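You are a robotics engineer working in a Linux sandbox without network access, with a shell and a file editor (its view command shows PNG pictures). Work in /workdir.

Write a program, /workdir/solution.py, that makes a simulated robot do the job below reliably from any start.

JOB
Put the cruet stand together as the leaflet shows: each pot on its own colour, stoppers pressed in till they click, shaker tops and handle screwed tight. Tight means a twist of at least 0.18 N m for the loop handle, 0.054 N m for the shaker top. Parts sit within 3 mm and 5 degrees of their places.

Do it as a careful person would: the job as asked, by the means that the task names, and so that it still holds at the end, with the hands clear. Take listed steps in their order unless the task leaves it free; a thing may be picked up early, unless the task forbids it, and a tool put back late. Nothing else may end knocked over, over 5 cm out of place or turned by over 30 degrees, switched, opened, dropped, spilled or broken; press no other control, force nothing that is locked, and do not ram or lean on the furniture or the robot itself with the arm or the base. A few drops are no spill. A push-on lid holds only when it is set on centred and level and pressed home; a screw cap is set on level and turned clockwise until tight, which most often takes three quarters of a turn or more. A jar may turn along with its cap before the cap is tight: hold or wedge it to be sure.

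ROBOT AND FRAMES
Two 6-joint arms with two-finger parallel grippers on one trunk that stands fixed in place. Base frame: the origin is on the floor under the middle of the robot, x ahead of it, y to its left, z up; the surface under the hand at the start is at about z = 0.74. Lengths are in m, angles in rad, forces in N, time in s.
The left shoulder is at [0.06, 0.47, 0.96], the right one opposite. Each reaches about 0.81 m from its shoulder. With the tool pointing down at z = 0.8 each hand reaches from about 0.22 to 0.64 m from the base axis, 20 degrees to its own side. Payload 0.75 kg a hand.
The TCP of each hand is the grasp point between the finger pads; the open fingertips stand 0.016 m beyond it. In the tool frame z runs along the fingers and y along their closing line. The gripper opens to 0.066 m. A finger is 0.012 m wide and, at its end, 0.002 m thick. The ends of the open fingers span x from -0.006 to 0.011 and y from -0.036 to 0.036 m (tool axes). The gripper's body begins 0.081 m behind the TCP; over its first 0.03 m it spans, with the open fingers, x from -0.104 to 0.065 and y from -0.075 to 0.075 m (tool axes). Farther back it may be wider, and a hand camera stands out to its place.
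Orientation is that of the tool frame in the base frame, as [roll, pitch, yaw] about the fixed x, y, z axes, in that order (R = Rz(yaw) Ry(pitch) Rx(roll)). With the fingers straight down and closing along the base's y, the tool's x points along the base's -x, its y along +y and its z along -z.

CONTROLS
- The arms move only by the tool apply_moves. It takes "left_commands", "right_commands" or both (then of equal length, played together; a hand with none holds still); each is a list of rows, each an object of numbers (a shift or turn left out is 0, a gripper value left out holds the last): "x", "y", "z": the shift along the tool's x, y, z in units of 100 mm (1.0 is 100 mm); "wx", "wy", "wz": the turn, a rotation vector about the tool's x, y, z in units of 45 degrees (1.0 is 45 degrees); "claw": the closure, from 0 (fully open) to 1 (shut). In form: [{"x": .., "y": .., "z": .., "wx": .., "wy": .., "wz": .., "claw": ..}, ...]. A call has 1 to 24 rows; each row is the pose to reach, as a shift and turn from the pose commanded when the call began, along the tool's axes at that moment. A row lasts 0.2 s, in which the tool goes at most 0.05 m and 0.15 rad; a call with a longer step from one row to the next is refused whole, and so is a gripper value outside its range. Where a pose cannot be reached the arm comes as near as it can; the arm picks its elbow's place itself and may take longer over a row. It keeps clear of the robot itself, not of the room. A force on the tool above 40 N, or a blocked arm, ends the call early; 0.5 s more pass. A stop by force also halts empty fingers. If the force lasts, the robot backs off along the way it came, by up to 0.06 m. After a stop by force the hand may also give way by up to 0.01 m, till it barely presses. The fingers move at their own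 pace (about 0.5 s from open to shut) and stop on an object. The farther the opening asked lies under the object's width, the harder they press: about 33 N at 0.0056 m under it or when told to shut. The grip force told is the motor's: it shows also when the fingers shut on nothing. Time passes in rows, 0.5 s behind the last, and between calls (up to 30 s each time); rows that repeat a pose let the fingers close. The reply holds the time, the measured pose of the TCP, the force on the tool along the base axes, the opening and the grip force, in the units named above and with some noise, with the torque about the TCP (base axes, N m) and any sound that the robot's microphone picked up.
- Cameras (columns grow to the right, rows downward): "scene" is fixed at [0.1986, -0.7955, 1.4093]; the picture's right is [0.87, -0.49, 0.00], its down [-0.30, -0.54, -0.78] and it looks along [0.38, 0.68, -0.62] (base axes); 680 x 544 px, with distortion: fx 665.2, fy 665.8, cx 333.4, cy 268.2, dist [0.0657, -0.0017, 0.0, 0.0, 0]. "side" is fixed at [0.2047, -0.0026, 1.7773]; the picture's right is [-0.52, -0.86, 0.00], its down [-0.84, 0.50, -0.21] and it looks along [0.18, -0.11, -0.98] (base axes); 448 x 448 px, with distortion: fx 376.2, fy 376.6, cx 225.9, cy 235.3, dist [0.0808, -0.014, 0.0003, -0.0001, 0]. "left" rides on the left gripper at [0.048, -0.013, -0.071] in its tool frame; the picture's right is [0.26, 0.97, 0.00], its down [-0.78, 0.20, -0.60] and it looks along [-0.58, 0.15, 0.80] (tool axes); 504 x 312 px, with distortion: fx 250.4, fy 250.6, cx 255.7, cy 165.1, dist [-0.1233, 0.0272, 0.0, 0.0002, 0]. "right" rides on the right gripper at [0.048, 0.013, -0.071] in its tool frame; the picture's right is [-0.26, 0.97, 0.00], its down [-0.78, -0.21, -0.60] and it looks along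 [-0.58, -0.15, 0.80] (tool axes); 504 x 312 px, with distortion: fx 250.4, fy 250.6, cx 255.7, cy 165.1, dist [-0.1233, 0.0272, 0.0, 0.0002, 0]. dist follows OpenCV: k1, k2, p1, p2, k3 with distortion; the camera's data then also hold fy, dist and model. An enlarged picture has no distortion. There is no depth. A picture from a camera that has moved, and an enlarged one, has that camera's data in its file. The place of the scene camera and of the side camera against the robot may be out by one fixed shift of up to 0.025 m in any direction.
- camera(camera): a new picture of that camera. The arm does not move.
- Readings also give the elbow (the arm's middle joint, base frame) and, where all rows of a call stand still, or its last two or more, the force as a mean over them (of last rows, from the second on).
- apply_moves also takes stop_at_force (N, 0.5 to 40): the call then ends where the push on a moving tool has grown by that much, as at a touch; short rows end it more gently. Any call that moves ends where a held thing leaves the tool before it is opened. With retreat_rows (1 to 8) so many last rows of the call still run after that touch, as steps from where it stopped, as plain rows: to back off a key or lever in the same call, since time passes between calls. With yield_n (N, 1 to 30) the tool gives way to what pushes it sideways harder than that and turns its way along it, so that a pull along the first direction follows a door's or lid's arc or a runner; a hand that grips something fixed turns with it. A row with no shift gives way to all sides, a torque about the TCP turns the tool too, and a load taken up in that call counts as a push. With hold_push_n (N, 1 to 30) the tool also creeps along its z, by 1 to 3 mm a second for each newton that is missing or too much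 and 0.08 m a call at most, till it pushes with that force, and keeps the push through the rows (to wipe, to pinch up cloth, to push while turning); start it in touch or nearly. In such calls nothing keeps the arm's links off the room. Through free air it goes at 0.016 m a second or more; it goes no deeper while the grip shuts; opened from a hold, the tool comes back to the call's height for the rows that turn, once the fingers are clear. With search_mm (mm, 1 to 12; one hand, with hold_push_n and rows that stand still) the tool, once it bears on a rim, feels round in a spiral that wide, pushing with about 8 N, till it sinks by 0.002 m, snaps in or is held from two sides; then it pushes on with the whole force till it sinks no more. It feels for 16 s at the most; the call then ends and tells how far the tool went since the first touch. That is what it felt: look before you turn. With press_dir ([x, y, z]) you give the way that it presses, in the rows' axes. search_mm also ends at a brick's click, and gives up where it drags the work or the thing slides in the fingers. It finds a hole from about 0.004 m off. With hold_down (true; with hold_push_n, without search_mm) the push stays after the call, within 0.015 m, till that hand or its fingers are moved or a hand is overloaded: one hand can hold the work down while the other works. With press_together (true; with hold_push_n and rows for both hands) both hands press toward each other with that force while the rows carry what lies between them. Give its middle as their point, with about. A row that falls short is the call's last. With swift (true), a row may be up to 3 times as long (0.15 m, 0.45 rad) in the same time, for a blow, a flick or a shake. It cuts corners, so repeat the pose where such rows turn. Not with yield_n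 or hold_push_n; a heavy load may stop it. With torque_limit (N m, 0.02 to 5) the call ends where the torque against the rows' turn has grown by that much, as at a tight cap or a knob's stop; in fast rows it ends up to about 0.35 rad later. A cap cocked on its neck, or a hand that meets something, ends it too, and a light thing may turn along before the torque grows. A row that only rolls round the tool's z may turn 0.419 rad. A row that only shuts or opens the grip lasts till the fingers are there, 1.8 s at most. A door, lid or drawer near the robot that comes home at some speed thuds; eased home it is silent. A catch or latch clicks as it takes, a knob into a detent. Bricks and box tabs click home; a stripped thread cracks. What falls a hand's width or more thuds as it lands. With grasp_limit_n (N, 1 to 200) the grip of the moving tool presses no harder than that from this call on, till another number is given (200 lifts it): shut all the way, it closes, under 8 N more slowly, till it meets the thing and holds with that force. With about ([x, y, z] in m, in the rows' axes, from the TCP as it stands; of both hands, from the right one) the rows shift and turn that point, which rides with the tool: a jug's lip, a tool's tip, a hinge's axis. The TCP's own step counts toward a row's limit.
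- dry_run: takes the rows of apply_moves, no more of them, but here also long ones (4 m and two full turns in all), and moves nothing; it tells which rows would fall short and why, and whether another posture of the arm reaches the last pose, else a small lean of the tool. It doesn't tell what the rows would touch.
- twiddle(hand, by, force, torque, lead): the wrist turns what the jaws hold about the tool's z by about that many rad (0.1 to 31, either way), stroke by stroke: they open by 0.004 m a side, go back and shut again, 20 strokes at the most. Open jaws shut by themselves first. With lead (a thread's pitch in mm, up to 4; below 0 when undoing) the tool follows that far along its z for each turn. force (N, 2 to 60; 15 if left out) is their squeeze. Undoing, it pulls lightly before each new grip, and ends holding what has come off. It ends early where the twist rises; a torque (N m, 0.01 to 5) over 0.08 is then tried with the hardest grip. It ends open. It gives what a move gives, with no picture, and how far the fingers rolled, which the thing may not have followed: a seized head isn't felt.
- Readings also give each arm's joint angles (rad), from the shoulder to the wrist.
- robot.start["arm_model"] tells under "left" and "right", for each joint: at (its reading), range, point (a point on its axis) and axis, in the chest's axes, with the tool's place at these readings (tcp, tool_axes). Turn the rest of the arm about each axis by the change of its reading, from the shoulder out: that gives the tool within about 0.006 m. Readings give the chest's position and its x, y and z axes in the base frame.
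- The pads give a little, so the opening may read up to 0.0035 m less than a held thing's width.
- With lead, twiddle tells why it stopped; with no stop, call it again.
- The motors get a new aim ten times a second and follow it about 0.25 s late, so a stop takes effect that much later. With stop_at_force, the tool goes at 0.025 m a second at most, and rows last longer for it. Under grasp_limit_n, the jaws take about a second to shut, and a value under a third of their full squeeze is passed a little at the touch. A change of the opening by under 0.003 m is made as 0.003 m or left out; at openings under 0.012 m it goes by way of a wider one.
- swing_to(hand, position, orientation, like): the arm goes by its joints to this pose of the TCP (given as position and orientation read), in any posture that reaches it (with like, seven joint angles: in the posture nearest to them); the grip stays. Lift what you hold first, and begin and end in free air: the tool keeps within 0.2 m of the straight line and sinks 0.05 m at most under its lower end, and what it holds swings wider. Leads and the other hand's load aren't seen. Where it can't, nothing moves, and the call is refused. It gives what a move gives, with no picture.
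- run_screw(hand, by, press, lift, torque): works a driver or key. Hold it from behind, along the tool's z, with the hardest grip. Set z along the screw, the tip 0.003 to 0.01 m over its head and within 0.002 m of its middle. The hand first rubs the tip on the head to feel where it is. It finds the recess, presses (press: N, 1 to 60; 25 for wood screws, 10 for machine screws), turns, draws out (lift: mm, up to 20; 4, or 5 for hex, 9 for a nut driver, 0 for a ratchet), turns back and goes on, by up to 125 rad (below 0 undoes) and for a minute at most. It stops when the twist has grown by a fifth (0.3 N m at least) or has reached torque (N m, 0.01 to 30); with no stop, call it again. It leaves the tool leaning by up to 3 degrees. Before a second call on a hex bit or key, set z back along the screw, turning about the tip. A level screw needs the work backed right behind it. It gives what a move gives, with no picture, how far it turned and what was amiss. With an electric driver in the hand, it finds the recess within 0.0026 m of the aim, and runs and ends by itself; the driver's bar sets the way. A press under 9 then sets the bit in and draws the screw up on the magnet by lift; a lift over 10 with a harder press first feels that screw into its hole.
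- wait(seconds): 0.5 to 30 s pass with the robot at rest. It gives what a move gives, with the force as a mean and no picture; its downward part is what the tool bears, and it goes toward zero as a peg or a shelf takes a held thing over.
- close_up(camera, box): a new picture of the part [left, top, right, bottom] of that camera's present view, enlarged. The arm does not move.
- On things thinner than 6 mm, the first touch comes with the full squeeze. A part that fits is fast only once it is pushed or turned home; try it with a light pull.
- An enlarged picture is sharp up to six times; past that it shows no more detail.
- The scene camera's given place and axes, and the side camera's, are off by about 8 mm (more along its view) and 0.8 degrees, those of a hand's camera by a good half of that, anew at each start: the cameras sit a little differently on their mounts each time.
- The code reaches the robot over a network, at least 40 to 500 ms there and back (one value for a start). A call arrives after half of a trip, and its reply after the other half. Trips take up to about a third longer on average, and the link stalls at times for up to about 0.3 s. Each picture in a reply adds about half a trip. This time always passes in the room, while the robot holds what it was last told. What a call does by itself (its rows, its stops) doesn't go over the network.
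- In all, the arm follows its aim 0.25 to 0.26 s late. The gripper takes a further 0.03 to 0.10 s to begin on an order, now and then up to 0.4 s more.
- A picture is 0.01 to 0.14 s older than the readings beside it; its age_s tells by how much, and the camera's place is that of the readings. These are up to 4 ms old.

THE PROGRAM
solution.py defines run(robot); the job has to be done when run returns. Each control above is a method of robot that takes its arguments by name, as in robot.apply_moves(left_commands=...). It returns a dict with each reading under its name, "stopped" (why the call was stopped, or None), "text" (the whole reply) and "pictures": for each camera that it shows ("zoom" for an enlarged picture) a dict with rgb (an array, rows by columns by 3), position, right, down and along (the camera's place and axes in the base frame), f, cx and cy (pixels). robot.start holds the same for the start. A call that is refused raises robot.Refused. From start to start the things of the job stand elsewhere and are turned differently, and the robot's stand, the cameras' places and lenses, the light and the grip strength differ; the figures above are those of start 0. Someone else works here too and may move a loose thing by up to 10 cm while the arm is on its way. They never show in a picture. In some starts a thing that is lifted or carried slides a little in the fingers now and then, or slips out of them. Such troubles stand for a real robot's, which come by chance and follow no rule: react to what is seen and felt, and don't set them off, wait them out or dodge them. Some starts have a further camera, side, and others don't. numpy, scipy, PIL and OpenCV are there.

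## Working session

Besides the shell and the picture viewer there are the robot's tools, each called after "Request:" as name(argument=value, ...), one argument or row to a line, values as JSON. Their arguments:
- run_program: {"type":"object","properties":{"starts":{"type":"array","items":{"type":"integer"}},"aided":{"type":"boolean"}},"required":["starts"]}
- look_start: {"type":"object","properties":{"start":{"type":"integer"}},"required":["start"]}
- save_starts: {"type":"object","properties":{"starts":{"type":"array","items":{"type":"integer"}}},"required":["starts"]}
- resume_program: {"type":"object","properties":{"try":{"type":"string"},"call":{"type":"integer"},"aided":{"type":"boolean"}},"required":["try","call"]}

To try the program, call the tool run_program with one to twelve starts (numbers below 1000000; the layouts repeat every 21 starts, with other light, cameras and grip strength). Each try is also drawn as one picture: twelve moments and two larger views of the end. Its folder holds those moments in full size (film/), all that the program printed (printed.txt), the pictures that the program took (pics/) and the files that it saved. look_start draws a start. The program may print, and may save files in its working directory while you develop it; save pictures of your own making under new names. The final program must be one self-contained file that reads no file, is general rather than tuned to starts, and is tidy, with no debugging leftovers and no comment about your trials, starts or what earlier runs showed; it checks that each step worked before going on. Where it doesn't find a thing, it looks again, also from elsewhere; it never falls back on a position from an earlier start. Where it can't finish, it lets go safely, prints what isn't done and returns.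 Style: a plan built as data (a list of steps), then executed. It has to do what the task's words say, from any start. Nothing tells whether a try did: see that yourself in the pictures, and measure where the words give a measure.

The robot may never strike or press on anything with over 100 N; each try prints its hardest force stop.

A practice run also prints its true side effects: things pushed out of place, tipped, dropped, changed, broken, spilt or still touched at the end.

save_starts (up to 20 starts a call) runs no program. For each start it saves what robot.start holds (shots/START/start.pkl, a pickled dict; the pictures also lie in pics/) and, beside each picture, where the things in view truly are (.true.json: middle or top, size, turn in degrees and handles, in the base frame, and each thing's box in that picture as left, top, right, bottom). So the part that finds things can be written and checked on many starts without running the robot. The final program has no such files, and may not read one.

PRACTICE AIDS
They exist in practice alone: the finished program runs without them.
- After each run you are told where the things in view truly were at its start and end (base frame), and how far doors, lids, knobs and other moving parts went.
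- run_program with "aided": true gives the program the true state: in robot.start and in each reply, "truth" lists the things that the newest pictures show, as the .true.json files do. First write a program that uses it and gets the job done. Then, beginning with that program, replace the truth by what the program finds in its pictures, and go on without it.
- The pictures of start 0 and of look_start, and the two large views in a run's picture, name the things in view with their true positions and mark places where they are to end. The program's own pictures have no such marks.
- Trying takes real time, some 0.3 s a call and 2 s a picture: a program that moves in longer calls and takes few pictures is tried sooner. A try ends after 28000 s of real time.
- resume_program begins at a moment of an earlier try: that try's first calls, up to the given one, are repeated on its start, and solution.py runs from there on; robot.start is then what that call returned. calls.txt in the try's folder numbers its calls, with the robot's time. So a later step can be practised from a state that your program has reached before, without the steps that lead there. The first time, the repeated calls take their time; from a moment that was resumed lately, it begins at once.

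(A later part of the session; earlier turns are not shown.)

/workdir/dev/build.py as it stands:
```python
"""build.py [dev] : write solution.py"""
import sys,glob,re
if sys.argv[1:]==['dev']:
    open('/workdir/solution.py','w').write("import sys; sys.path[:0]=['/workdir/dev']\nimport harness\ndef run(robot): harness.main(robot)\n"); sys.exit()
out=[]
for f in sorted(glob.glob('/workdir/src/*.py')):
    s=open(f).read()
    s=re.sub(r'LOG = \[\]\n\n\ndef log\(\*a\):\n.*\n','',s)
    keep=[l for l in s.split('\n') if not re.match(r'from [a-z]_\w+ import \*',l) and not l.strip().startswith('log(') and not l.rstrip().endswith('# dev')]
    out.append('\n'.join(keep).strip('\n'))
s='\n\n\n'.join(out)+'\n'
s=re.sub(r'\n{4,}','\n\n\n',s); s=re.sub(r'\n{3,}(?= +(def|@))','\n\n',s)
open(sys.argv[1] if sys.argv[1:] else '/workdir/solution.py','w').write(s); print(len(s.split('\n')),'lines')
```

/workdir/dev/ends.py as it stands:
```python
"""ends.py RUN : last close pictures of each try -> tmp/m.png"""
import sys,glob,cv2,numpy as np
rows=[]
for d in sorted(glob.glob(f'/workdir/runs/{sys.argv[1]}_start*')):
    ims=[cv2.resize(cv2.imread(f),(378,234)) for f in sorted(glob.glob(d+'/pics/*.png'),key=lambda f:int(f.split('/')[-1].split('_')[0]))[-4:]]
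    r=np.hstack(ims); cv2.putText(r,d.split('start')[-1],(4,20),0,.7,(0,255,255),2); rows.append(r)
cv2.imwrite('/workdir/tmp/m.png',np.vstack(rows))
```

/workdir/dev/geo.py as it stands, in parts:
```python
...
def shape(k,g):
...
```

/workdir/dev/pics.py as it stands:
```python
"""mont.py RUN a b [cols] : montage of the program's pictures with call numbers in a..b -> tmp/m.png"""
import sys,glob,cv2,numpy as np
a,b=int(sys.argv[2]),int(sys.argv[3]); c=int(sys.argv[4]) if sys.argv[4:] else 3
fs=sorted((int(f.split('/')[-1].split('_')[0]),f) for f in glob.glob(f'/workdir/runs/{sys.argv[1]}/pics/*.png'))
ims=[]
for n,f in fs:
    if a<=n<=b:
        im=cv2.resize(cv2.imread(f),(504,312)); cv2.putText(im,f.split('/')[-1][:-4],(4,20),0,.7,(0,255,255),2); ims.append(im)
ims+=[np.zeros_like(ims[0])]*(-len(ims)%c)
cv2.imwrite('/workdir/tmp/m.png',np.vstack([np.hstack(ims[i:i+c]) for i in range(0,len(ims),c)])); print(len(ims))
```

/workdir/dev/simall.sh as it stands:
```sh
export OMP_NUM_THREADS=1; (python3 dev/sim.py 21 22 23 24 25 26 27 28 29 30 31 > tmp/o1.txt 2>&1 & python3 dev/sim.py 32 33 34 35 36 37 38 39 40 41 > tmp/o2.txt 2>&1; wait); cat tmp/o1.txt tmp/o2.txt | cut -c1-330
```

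```bash
cd /workdir; cat > dev/mont.py <<'EOF'
import cv2,numpy as np
def mont(ims,cols,path,labels=None,scale=1):
    ims=[np.ascontiguousarray(np.asarray(im)[...,:3]) for im in ims]; h,w=[int(scale*max(im.shape[k] for im in ims)) for k in (0,1)]; out=[]
    for im,l in zip(ims,list(labels or [])+['']*len(ims)):
        t=np.zeros((h,w,3),np.uint8); im=cv2.resize(im,None,fx=scale,fy=scale,interpolation=cv2.INTER_AREA)[:h,:w]; t[:im.shape[0],:im.shape[1]]=im
        cv2.putText(t,str(l),(4,16),0,.5,(255,255,0),1); out.append(t)
    out+=[0*out[0]]*(-len(out)%cols)
    cv2.imwrite(path,np.vstack([np.hstack(out[i:i+cols]) for i in range(0,len(out),cols)])[...,::-1])
EOF
time bash dev/simall.sh; cat tmp/sim_{21..41}.txt | grep draw_in | awk '{for(i=1;i<=NF;i++){if($i=="depth")d=$(i+1); if($i=="gain")g=$(i+1)}; n++; if(d<50){m++; if(g>20){k++; s+=g}}} END{print n" picks; near margin "m"; drawn in "k" mean gain "s/k}'; grep -h draw_in tmp/sim_21.txt
```

```text
21 29s takes 19 [ 0.45 -0.15] second_top DRAG19 gallery 80 80 290  
22 50s takes 22 [ 0.41 -0.06] first_top second_top crock DRAG15 oil_stopper sauce_stopper 110 110 290  
23 47s takes 21 [ 0.39 -0.09] crock DRAG11 sauce_stopper 110 110 295  
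24 38s takes 20 [0.48 0.13] DRAG6 collar oil_stopper first_top 110 110 290  
25 35s takes 20 [ 0.44 -0.1 ] vinegar_stopper second_top DRAG13 110 110 290  
26 34s takes 18 [ 0.43 -0.09] liner DRAG14 110 110 290  
27 46s takes 19 [0.44 0.1 ] vinegar_stopper DRAG10 collar 110 110 295  
28 30s takes 18 [ 0.44 -0.1 ] collar DRAG13 110 110 290  
29 32s takes 19 [ 0.45 -0.1 ] collar salt_shaker DRAG17 110 110 295  
30 68s takes 26 [ 0.41 -0.06] oil_cruet sauce_cruet oil_stopper first_top crock lid DRAG28 oil_stopper sauce_stopper 110 second_top 110 290  
31 41s takes 18 [ 0.41 -0.08] liner DRAG7 105 105 295  
32 34s takes 18 [0.51 0.24] DRAG6 sauce_cruet 105 105 295  
33 35s takes 19 [ 0.42 -0.09] pepper_shaker DRAG9 110 110 handle 295  
34 36s takes 18 [0.39 0.04] salt_shaker DRAG11 110 110 295  
35 37s takes 20 [ 0.45 -0.12] sauce_stopper first_top DRAG12 110 110 295  
36 31s takes 17 [ 0.42 -0.08] DRAG6 105 105 295  
37 41s takes 21 [0.48 0.18] collar oil_stopper first_top DRAG14 55 55 liner 290  
38 44s takes 19 [ 0.43 -0.1 ] sauce_stopper liner DRAG17 105 105 290  
39 32s takes 17 [ 0.44 -0.1 ] DRAG5 105 105 290  
40 45s takes 21 [0.37 0.06] collar vinegar_stopper handle DRAG18 oil_stopper 110 80 295  
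41 38s takes 19 [ 0.43 -0.09] lid DRAG13 110 110 handle 290  
384 picks; near margin 251; drawn in 239 mean gain 67.6444
draw_in second top depth 100 gain -0 free 34 [55.  0. 85.]
draw_in collar depth -0 gain 82 free 48 [82.27 47.5  85.  ]
draw_in gallery depth -0 gain 82 free 42 [-67.18 -67.18  85.  ]
draw_in gallery depth 85 gain 10 free 28 [-14.24 -53.13  85.  ]
draw_in oil cruet depth 82 gain 12 free 15 [-38.89  38.89  85.  ]
draw_in vinegar cruet depth 82 gain 12 free 34 [-14.24  53.13  85.  ]
draw_in sauce cruet depth -0 gain 54 free 24 [-67.18  67.18  85.  ]
draw_in oil stopper depth -0 gain 58 free 48 [ 24.59 -91.76  85.  ]
draw_in vinegar stopper depth -0 gain 86 free 33 [95.  0. 85.]
draw_in sauce stopper depth -0 gain 73 free 42 [ 67.18 -67.18  85.  ]
draw_in salt shaker depth 2 gain 76 free 31 [-24.59  91.76  85.  ]
draw_in pepper shaker depth -0 gain 85 free 28 [-91.76 -24.59  85.  ]
draw_in first top depth 100 gain -0 free 27 [53.13 14.24 85.  ]
draw_in second top depth 28 gain 38 free 30 [ 67.18 -67.18  85.  ]
draw_in crock depth 64 gain 30 free 48 [-14.24  53.13  85.  ]
draw_in liner depth -0 gain 79 free 48 [24.59 91.76 85.  ]
draw_in lid depth -0 gain 85 free 46 [ 0. 95. 85.]
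draw_in handle depth 15 gain 58 free 18 [67.18 67.18 85.  ]
real	7m30.209s
user	13m6.295s
sys	0m27.259s
```

```bash
cd /workdir; python3 dev/build.py; python3 tmp/unused.py solution.py; awk 'length>120' solution.py | wc -l; grep -c "# dev\|harness\|/workdir" solution.py; python3 -c "import solution; print(len(solution.PLAN))"; cp solution.py tmp/final_043.py; diff tmp/final_041.py solution.py
```

```text
2426 lines
arg aim self 218
arg lower self 2032
def find 2106
arg find _ 2106
def align 2203
def click 2230
def screw 2275
arg stroke self 2320
0
0
26
1898a1899
>                 self.draw_in(grasp.arm)
1903a1905,1918
> 
>     def draw_in(self, arm):
>         """From the margin of the patch, rise at a slant toward its middle, so as not to carry over the table's edge."""
>         shares, (skin, keep) = np.linspace(0, 1, 9), hand_skin(arm.gap)
>         ways = np.array([around(i / 4, radius) + 85 * EZ for i in range(24) for radius in (55, 95)]) * MM
>         tools, space = pose(ways[:, None] * shares[:, None]) @ arm.tool, self.space()
>         clearance = np.minimum(room(carry(tools, skin), keep, space.solids),
>                                room(carry(tools @ arm.hold, arm.load.shape.skin), 0.008, space.solids))
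>         free = (clearance > 0.018 * shares).all(1) & np.isfinite(burden(arm, tools[:, 1:], arm.gap, space)).all(1)
>         free &= np.abs(arm.solve(tools) - arm.q).max((1, 2)) < 0.7
>         depths = np.minimum(-outside(self.field, arm.load.middle + np.vstack([ways, 0 * EZ])), 0.1)
>         gains = free * (depths[:-1] - depths[-1] - 0.1 * np.linalg.norm(ways[:, :2], axis=1))
>         if gains.max() > 0.02:
>             arm.line(tools[gains.argmax(), -1], 0.03)
```

Request:
run_program(
  starts=[242,244,251,252,253,256],
)

```text
start 242: the program ran to its end; ended at 1471 s after 1199 calls; force stops 0; side effects: none; picture: runs/043_start242/film.png
truly, at the start (base frame, m): cruet base middle [0.56, 0.275, 0.777], turned 153.0 degrees; spacer collar middle [0.343, 0.503, 0.755], turned 150.0 degrees; ring gallery middle [0.596, 0.517, 0.75], turned -83.0 degrees; oil cruet middle [0.613, 0.095, 0.794], turned -68.0 degrees; vinegar cruet middle [0.715, 0.07, 0.794], turned 4.0 degrees; sauce cruet middle [0.683, -0.019, 0.794], turned 90.0 degrees; salt shaker middle [0.319, -0.047, 0.77], turned 106.0 degrees; mustard crock middle [0.418, 0.029, 0.766], turned -141.0 degrees; mustard liner middle [0.331, 0.066, 0.765], turned 0.0 degrees; mustard lid middle [0.531, -0.021, 0.753], turned -144.0 degrees; pepper shaker middle [0.462, 0.124, 0.77], turned 6.0 degrees; loop handle middle [0.348, 0.394, 0.753], turned 146.0 degrees; oil stopper middle [0.33, 0.174, 0.75], turned -55.0 degrees; vinegar stopper middle [0.489, 0.47, 0.75], turned 144.0 degrees; sauce stopper middle [0.402, 0.101, 0.75], turned -146.0 degrees; shaker top middle [0.385, 0.169, 0.75], turned 89.0 degrees
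truly, at the end (base frame, m): cruet base middle [0.515, 0.241, 0.777], turned 158.0 degrees; spacer collar middle [0.516, 0.241, 0.767], turned -12.0 degrees; ring gallery middle [0.515, 0.239, 0.792], turned 158.0 degrees; oil cruet middle [0.55, 0.197, 0.806], turned 8.0 degrees; vinegar cruet middle [0.495, 0.189, 0.806], turned 42.0 degrees; sauce cruet middle [0.46, 0.233, 0.806], turned 179.0 degrees; salt shaker middle [0.571, 0.248, 0.782], turned 15.0 degrees; mustard crock middle [0.537, 0.292, 0.778], turned -104.0 degrees; mustard liner middle [0.538, 0.292, 0.787], turned 33.0 degrees; mustard lid middle [0.538, 0.291, 0.819], turned -166.0 degrees; pepper shaker middle [0.481, 0.285, 0.782], turned 116.0 degrees; loop handle middle [0.515, 0.241, 0.874], turned -28.0 degrees; oil stopper middle [0.55, 0.197, 0.867], turned 122.0 degrees; vinegar stopper middle [0.495, 0.189, 0.867], turned 144.0 degrees; sauce stopper middle [0.46, 0.233, 0.867], turned -131.0 degrees; shaker top middle [0.571, 0.248, 0.814], turned 172.0 degrees
The cruet stand is put together.

start 244: the program ran to its end; ended at 1930 s after 1299 calls; force stops 0; side effects: none; picture: runs/043_start244/film.png
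truly, at the start (base frame, m): cruet base middle [0.5, 0.055, 0.777], turned -85.0 degrees; spacer collar middle [0.303, 0.219, 0.755], turned -168.0 degrees; ring gallery middle [0.639, 0.249, 0.75], turned -175.0 degrees; oil cruet middle [0.491, -0.12, 0.794], turned 83.0 degrees; vinegar cruet middle [0.658, -0.054, 0.794], turned 3.0 degrees; sauce cruet middle [0.639, 0.112, 0.794], turned -1.0 degrees; salt shaker middle [0.346, 0.078, 0.77], turned -85.0 degrees; mustard crock middle [0.716, -0.182, 0.766], turned -122.0 degrees; mustard liner middle [0.315, -0.141, 0.765], turned -164.0 degrees; mustard lid middle [0.415, -0.237, 0.753], turned 26.0 degrees; pepper shaker middle [0.573, -0.072, 0.77], turned 89.0 degrees; loop handle middle [0.489, 0.283, 0.748], turned -17.0 degrees; oil stopper middle [0.309, 0.324, 0.75], turned -139.0 degrees; vinegar stopper middle [0.351, -0.07, 0.75], turned -152.0 degrees; sauce stopper middle [0.422, 0.189, 0.75], turned 149.0 degrees; shaker top middle [0.347, 0.154, 0.75], turned 152.0 degrees
truly, at the end (base frame, m): cruet base middle [0.401, 0.073, 0.777], turned -88.0 degrees; spacer collar middle [0.401, 0.073, 0.767], turned -38.0 degrees; ring gallery middle [0.403, 0.074, 0.792], turned -89.0 degrees; oil cruet middle [0.428, 0.123, 0.806], turned 82.0 degrees; vinegar cruet middle [0.457, 0.075, 0.806], turned 35.0 degrees; sauce cruet middle [0.431, 0.026, 0.806], turned 48.0 degrees; salt shaker middle [0.372, 0.121, 0.782], turned -127.0 degrees; mustard crock middle [0.346, 0.072, 0.778], turned 41.0 degrees; mustard liner middle [0.346, 0.071, 0.787], turned 88.0 degrees; mustard lid middle [0.346, 0.071, 0.819], turned 108.0 degrees; pepper shaker middle [0.375, 0.024, 0.782], turned -51.0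 degrees; loop handle middle [0.401, 0.073, 0.874], turned 70.0 degrees; oil stopper middle [0.428, 0.123, 0.867], turned -152.0 degrees; vinegar stopper middle [0.457, 0.075, 0.867], turned -74.0 degrees; sauce stopper middle [0.431, 0.026, 0.867], turned 93.0 degrees; shaker top middle [0.372, 0.121, 0.814], turned 178.0 degrees
At "fit crock": the crock is not where it was expected.
The cruet stand is put together.

start 251: the program ran to its end; ended at 1713 s after 1269 calls; force stops 0; side effects: none; picture: runs/043_start251/film.png
truly, at the start (base frame, m): cruet base middle [0.49, 0.03, 0.777], turned -90.0 degrees; spacer collar middle [0.325, -0.052, 0.755], turned -154.0 degrees; ring gallery middle [0.555, 0.23, 0.75], turned -168.0 degrees; oil cruet middle [0.279, 0.021, 0.794], turned 106.0 degrees; vinegar cruet middle [0.672, -0.002, 0.794], turned 108.0 degrees; sauce cruet middle [0.296, -0.171, 0.794], turned -50.0 degrees; salt shaker middle [0.646, 0.089, 0.77], turned -73.0 degrees; mustard crock middle [0.511, -0.188, 0.766], turned 27.0 degrees; mustard liner middle [0.417, -0.209, 0.765], turned -73.0 degrees; mustard lid middle [0.389, -0.106, 0.753], turned 22.0 degrees; pepper shaker middle [0.608, -0.121, 0.77], turned 5.0 degrees; loop handle middle [0.414, 0.189, 0.751], turned -2.0 degrees; oil stopper middle [0.363, 0.106, 0.75], turned -109.0 degrees; vinegar stopper middle [0.281, -0.049, 0.75], turned -177.0 degrees; sauce stopper middle [0.288, 0.229, 0.75], turned 126.0 degrees; shaker top middle [0.348, 0.025, 0.75], turned -4.0 degrees
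truly, at the end (base frame, m): cruet base middle [0.429, -0.084, 0.777], turned -83.0 degrees; spacer collar middle [0.429, -0.084, 0.767], turned 88.0 degrees; ring gallery middle [0.431, -0.084, 0.792], turned -83.0 degrees; oil cruet middle [0.451, -0.033, 0.806], turned 72.0 degrees; vinegar cruet middle [0.485, -0.077, 0.806], turned 160.0 degrees; sauce cruet middle [0.462, -0.13, 0.806], turned -55.0 degrees; salt shaker middle [0.395, -0.039, 0.782], turned 168.0 degrees; mustard crock middle [0.374, -0.091, 0.778], turned -68.0 degrees; mustard liner middle [0.375, -0.091, 0.787], turned -46.0 degrees; mustard lid middle [0.376, -0.091, 0.819], turned 107.0 degrees; pepper shaker middle [0.407, -0.136, 0.782], turned -156.0 degrees; loop handle middle [0.429, -0.084, 0.874], turned 32.0 degrees; oil stopper middle [0.451, -0.033, 0.867], turned -118.0 degrees; vinegar stopper middle [0.485, -0.077, 0.867], turned -110.0 degrees; sauce stopper middle [0.462, -0.13, 0.867], turned 145.0 degrees; shaker top middle [0.395, -0.039, 0.814], turned 90.0 degrees
At "fit oil stopper": the oil stopper is not where it was expected.
The cruet stand is put together.

start 252: the program ran to its end; ended at 1764 s after 1337 calls; force stops 0; side effects: none; picture: runs/043_start252/film.png
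truly, at the start (base frame, m): cruet base middle [0.631, -0.092, 0.777], turned 91.0 degrees; spacer collar middle [0.356, -0.363, 0.755], turned -88.0 degrees; ring gallery middle [0.549, 0.096, 0.75], turned 93.0 degrees; oil cruet middle [0.598, -0.263, 0.794], turned -116.0 degrees; vinegar cruet middle [0.577, -0.342, 0.794], turned -126.0 degrees; sauce cruet middle [0.711, -0.421, 0.794], turned -6.0 degrees; salt shaker middle [0.634, -0.421, 0.77], turned 70.0 degrees; mustard crock middle [0.494, -0.359, 0.766], turned -59.0 degrees; mustard liner middle [0.421, -0.42, 0.765], turned 39.0 degrees; mustard lid middle [0.528, -0.423, 0.753], turned -69.0 degrees; pepper shaker middle [0.691, -0.294, 0.77], turned 60.0 degrees; loop handle middle [0.306, -0.06, 0.747], turned 34.0 degrees; oil stopper middle [0.364, 0.24, 0.75], turned 133.0 degrees; vinegar stopper middle [0.291, 0.032, 0.75], turned -155.0 degrees; sauce stopper middle [0.307, 0.184, 0.75], turned -41.0 degrees; shaker top middle [0.443, -0.28, 0.75], turned 12.0 degrees
truly, at the end (base frame, m): cruet base middle [0.464, -0.161, 0.777], turned 69.0 degrees; spacer collar middle [0.463, -0.162, 0.767], turned 151.0 degrees; ring gallery middle [0.462, -0.161, 0.792], turned 69.0 degrees; oil cruet middle [0.42, -0.197, 0.806], turned -79.0 degrees; vinegar cruet middle [0.411, -0.141, 0.806], turned -85.0 degrees; sauce cruet middle [0.454, -0.107, 0.806], turned 115.0 degrees; salt shaker middle [0.473, -0.218, 0.782], turned 118.0 degrees; mustard crock middle [0.516, -0.182, 0.778], turned -58.0 degrees; mustard liner middle [0.516, -0.182, 0.787], turned 47.0 degrees; mustard lid middle [0.515, -0.182, 0.819], turned -88.0 degrees; pepper shaker middle [0.506, -0.127, 0.782],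 turned 49.0 degrees; loop handle middle [0.464, -0.162, 0.874], turned 159.0 degrees; oil stopper middle [0.42, -0.197, 0.867], turned 75.0 degrees; vinegar stopper middle [0.411, -0.141, 0.867], turned 120.0 degrees; sauce stopper middle [0.454, -0.107, 0.867], turned 135.0 degrees; shaker top middle [0.473, -0.218, 0.814], turned 58.0 degrees
At "fit handle": the handle cannot be brought to its place.
The cruet stand is put together.

start 253: the program ran to its end; ended at 2019 s after 1349 calls; force stops 0; side effects: none; picture: runs/043_start253/film.png
truly, at the start (base frame, m): cruet base middle [0.552, -0.024, 0.777], turned -75.0 degrees; spacer collar middle [0.455, 0.113, 0.755], turned -2.0 degrees; ring gallery middle [0.659, 0.179, 0.75], turned -90.0 degrees; oil cruet middle [0.499, -0.181, 0.794], turned 132.0 degrees; vinegar cruet middle [0.605, -0.198, 0.794], turned 43.0 degrees; sauce cruet middle [0.53, -0.259, 0.794], turned 140.0 degrees; salt shaker middle [0.401, -0.268, 0.77], turned 61.0 degrees; mustard crock middle [0.412, -0.132, 0.766], turned -5.0 degrees; mustard liner middle [0.351, -0.202, 0.765], turned 72.0 degrees; mustard lid middle [0.484, -0.336, 0.753], turned 170.0 degrees; pepper shaker middle [0.637, -0.286, 0.77], turned 17.0 degrees; loop handle middle [0.356, 0.114, 0.75], turned 6.0 degrees; oil stopper middle [0.441, 0.23, 0.75], turned -157.0 degrees; vinegar stopper middle [0.306, 0.086, 0.75], turned -111.0 degrees; sauce stopper middle [0.54, 0.257, 0.75], turned -13.0 degrees; shaker top middle [0.357, -0.121, 0.75], turned 92.0 degrees
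truly, at the end (base frame, m): cruet base middle [0.478, -0.123, 0.777], turned -42.0 degrees; spacer collar middle [0.477, -0.122, 0.767], turned -51.0 degrees; ring gallery middle [0.478, -0.122, 0.792], turned -42.0 degrees; oil cruet middle [0.46, -0.069, 0.806], turned 95.0 degrees; vinegar cruet middle [0.515, -0.081, 0.806], turned 3.0 degrees; sauce cruet middle [0.532, -0.134, 0.806], turned 158.0 degrees; salt shaker middle [0.423, -0.111, 0.782], turned -5.0 degrees; mustard crock middle [0.439, -0.165, 0.778], turned 94.0 degrees; mustard liner middle [0.439, -0.165, 0.787], turned 68.0 degrees; mustard lid middle [0.44, -0.165, 0.819], turned -164.0 degrees; pepper shaker middle [0.495, -0.176, 0.782], turned -63.0 degrees; loop handle middle [0.477, -0.123, 0.874], turned 67.0 degrees; oil stopper middle [0.46, -0.069, 0.867], turned -109.0 degrees; vinegar stopper middle [0.515, -0.081, 0.867], turned 92.0 degrees; sauce stopper middle [0.532, -0.134, 0.867], turned -103.0 degrees; shaker top middle [0.495, -0.176, 0.814], turned -131.0 degrees
At "fit oil cruet": the oil cruet is not where it was expected.
The cruet stand is put together.

start 256: the program ran to its end; ended at 1687 s after 1257 calls; force stops 0; side effects: none; picture: runs/043_start256/film.png
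truly, at the start (base frame, m): cruet base middle [0.54, -0.02, 0.777], turned -90.0 degrees; spacer collar middle [0.35, 0.023, 0.755], turned -80.0 degrees; ring gallery middle [0.602, 0.173, 0.75], turned -98.0 degrees; oil cruet middle [0.663, -0.164, 0.794], turned -128.0 degrees; vinegar cruet middle [0.335, -0.297, 0.794], turned -102.0 degrees; sauce cruet middle [0.679, -0.077, 0.794], turned -72.0 degrees; salt shaker middle [0.428, -0.323, 0.77], turned -175.0 degrees; mustard crock middle [0.396, -0.245, 0.766], turned -74.0 degrees; mustard liner middle [0.586, -0.312, 0.765], turned -13.0 degrees; mustard lid middle [0.593, -0.23, 0.753], turned 19.0 degrees; pepper shaker middle [0.67, -0.27, 0.77], turned 88.0 degrees; loop handle middle [0.319, 0.207, 0.753], turned -6.0 degrees; oil stopper middle [0.529, 0.289, 0.75], turned -73.0 degrees; vinegar stopper middle [0.48, -0.161, 0.75], turned -163.0 degrees; sauce stopper middle [0.314, -0.133, 0.75], turned -8.0 degrees; shaker top middle [0.413, -0.088, 0.75], turned -138.0 degrees
truly, at the end (base frame, m): cruet base middle [0.444, -0.096, 0.777], turned -47.0 degrees; spacer collar middle [0.444, -0.096, 0.767], turned -100.0 degrees; ring gallery middle [0.444, -0.095, 0.792], turned -47.0 degrees; oil cruet middle [0.431, -0.042, 0.806], turned 178.0 degrees; vinegar cruet middle [0.484, -0.058, 0.806], turned 52.0 degrees; sauce cruet middle [0.497, -0.112, 0.806], turned -98.0 degrees; salt shaker middle [0.39, -0.08, 0.782], turned 153.0 degrees; mustard crock middle [0.402, -0.134, 0.778], turned -9.0 degrees; mustard liner middle [0.402, -0.134, 0.787], turned -30.0 degrees; mustard lid middle [0.402, -0.133, 0.819], turned 5.0 degrees; pepper shaker middle [0.455, -0.15, 0.782],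 turned -83.0 degrees; loop handle middle [0.444, -0.096, 0.874], turned 26.0 degrees; oil stopper middle [0.431, -0.042, 0.867], turned 68.0 degrees; vinegar stopper middle [0.484, -0.058, 0.867], turned -86.0 degrees; sauce stopper middle [0.497, -0.112, 0.867], turned -93.0 degrees; shaker top middle [0.455, -0.15, 0.814], turned -129.0 degrees
The cruet stand is put together.
```

```bash
cd /workdir; python3 dev/ends.py 043; cp tmp/m.png tmp/ends43.png; python3 - <<'EOF'
import glob,cv2,numpy as np
rows=[]
for s in (252,):
    fs=sorted(glob.glob(f'/workdir/runs/043_start{s}/pics/*.png'),key=lambda f:int(f.split('/')[-1].split('_')[0]))[-28:-3]
    ims=[]
    for f in fs:
        im=cv2.resize(cv2.imread(f),(300,186)); cv2.putText(im,f'{s} '+f.split('/')[-1][:-4],(4,16),0,.5,(0,255,255),1); ims.append(im)
    rows+=[np.hstack(ims[i:i+5]) for i in range(0,25,5)]
cv2.imwrite('/workdir/tmp/m.png',np.vstack(rows))
EOF
```

```text
(no output)
```

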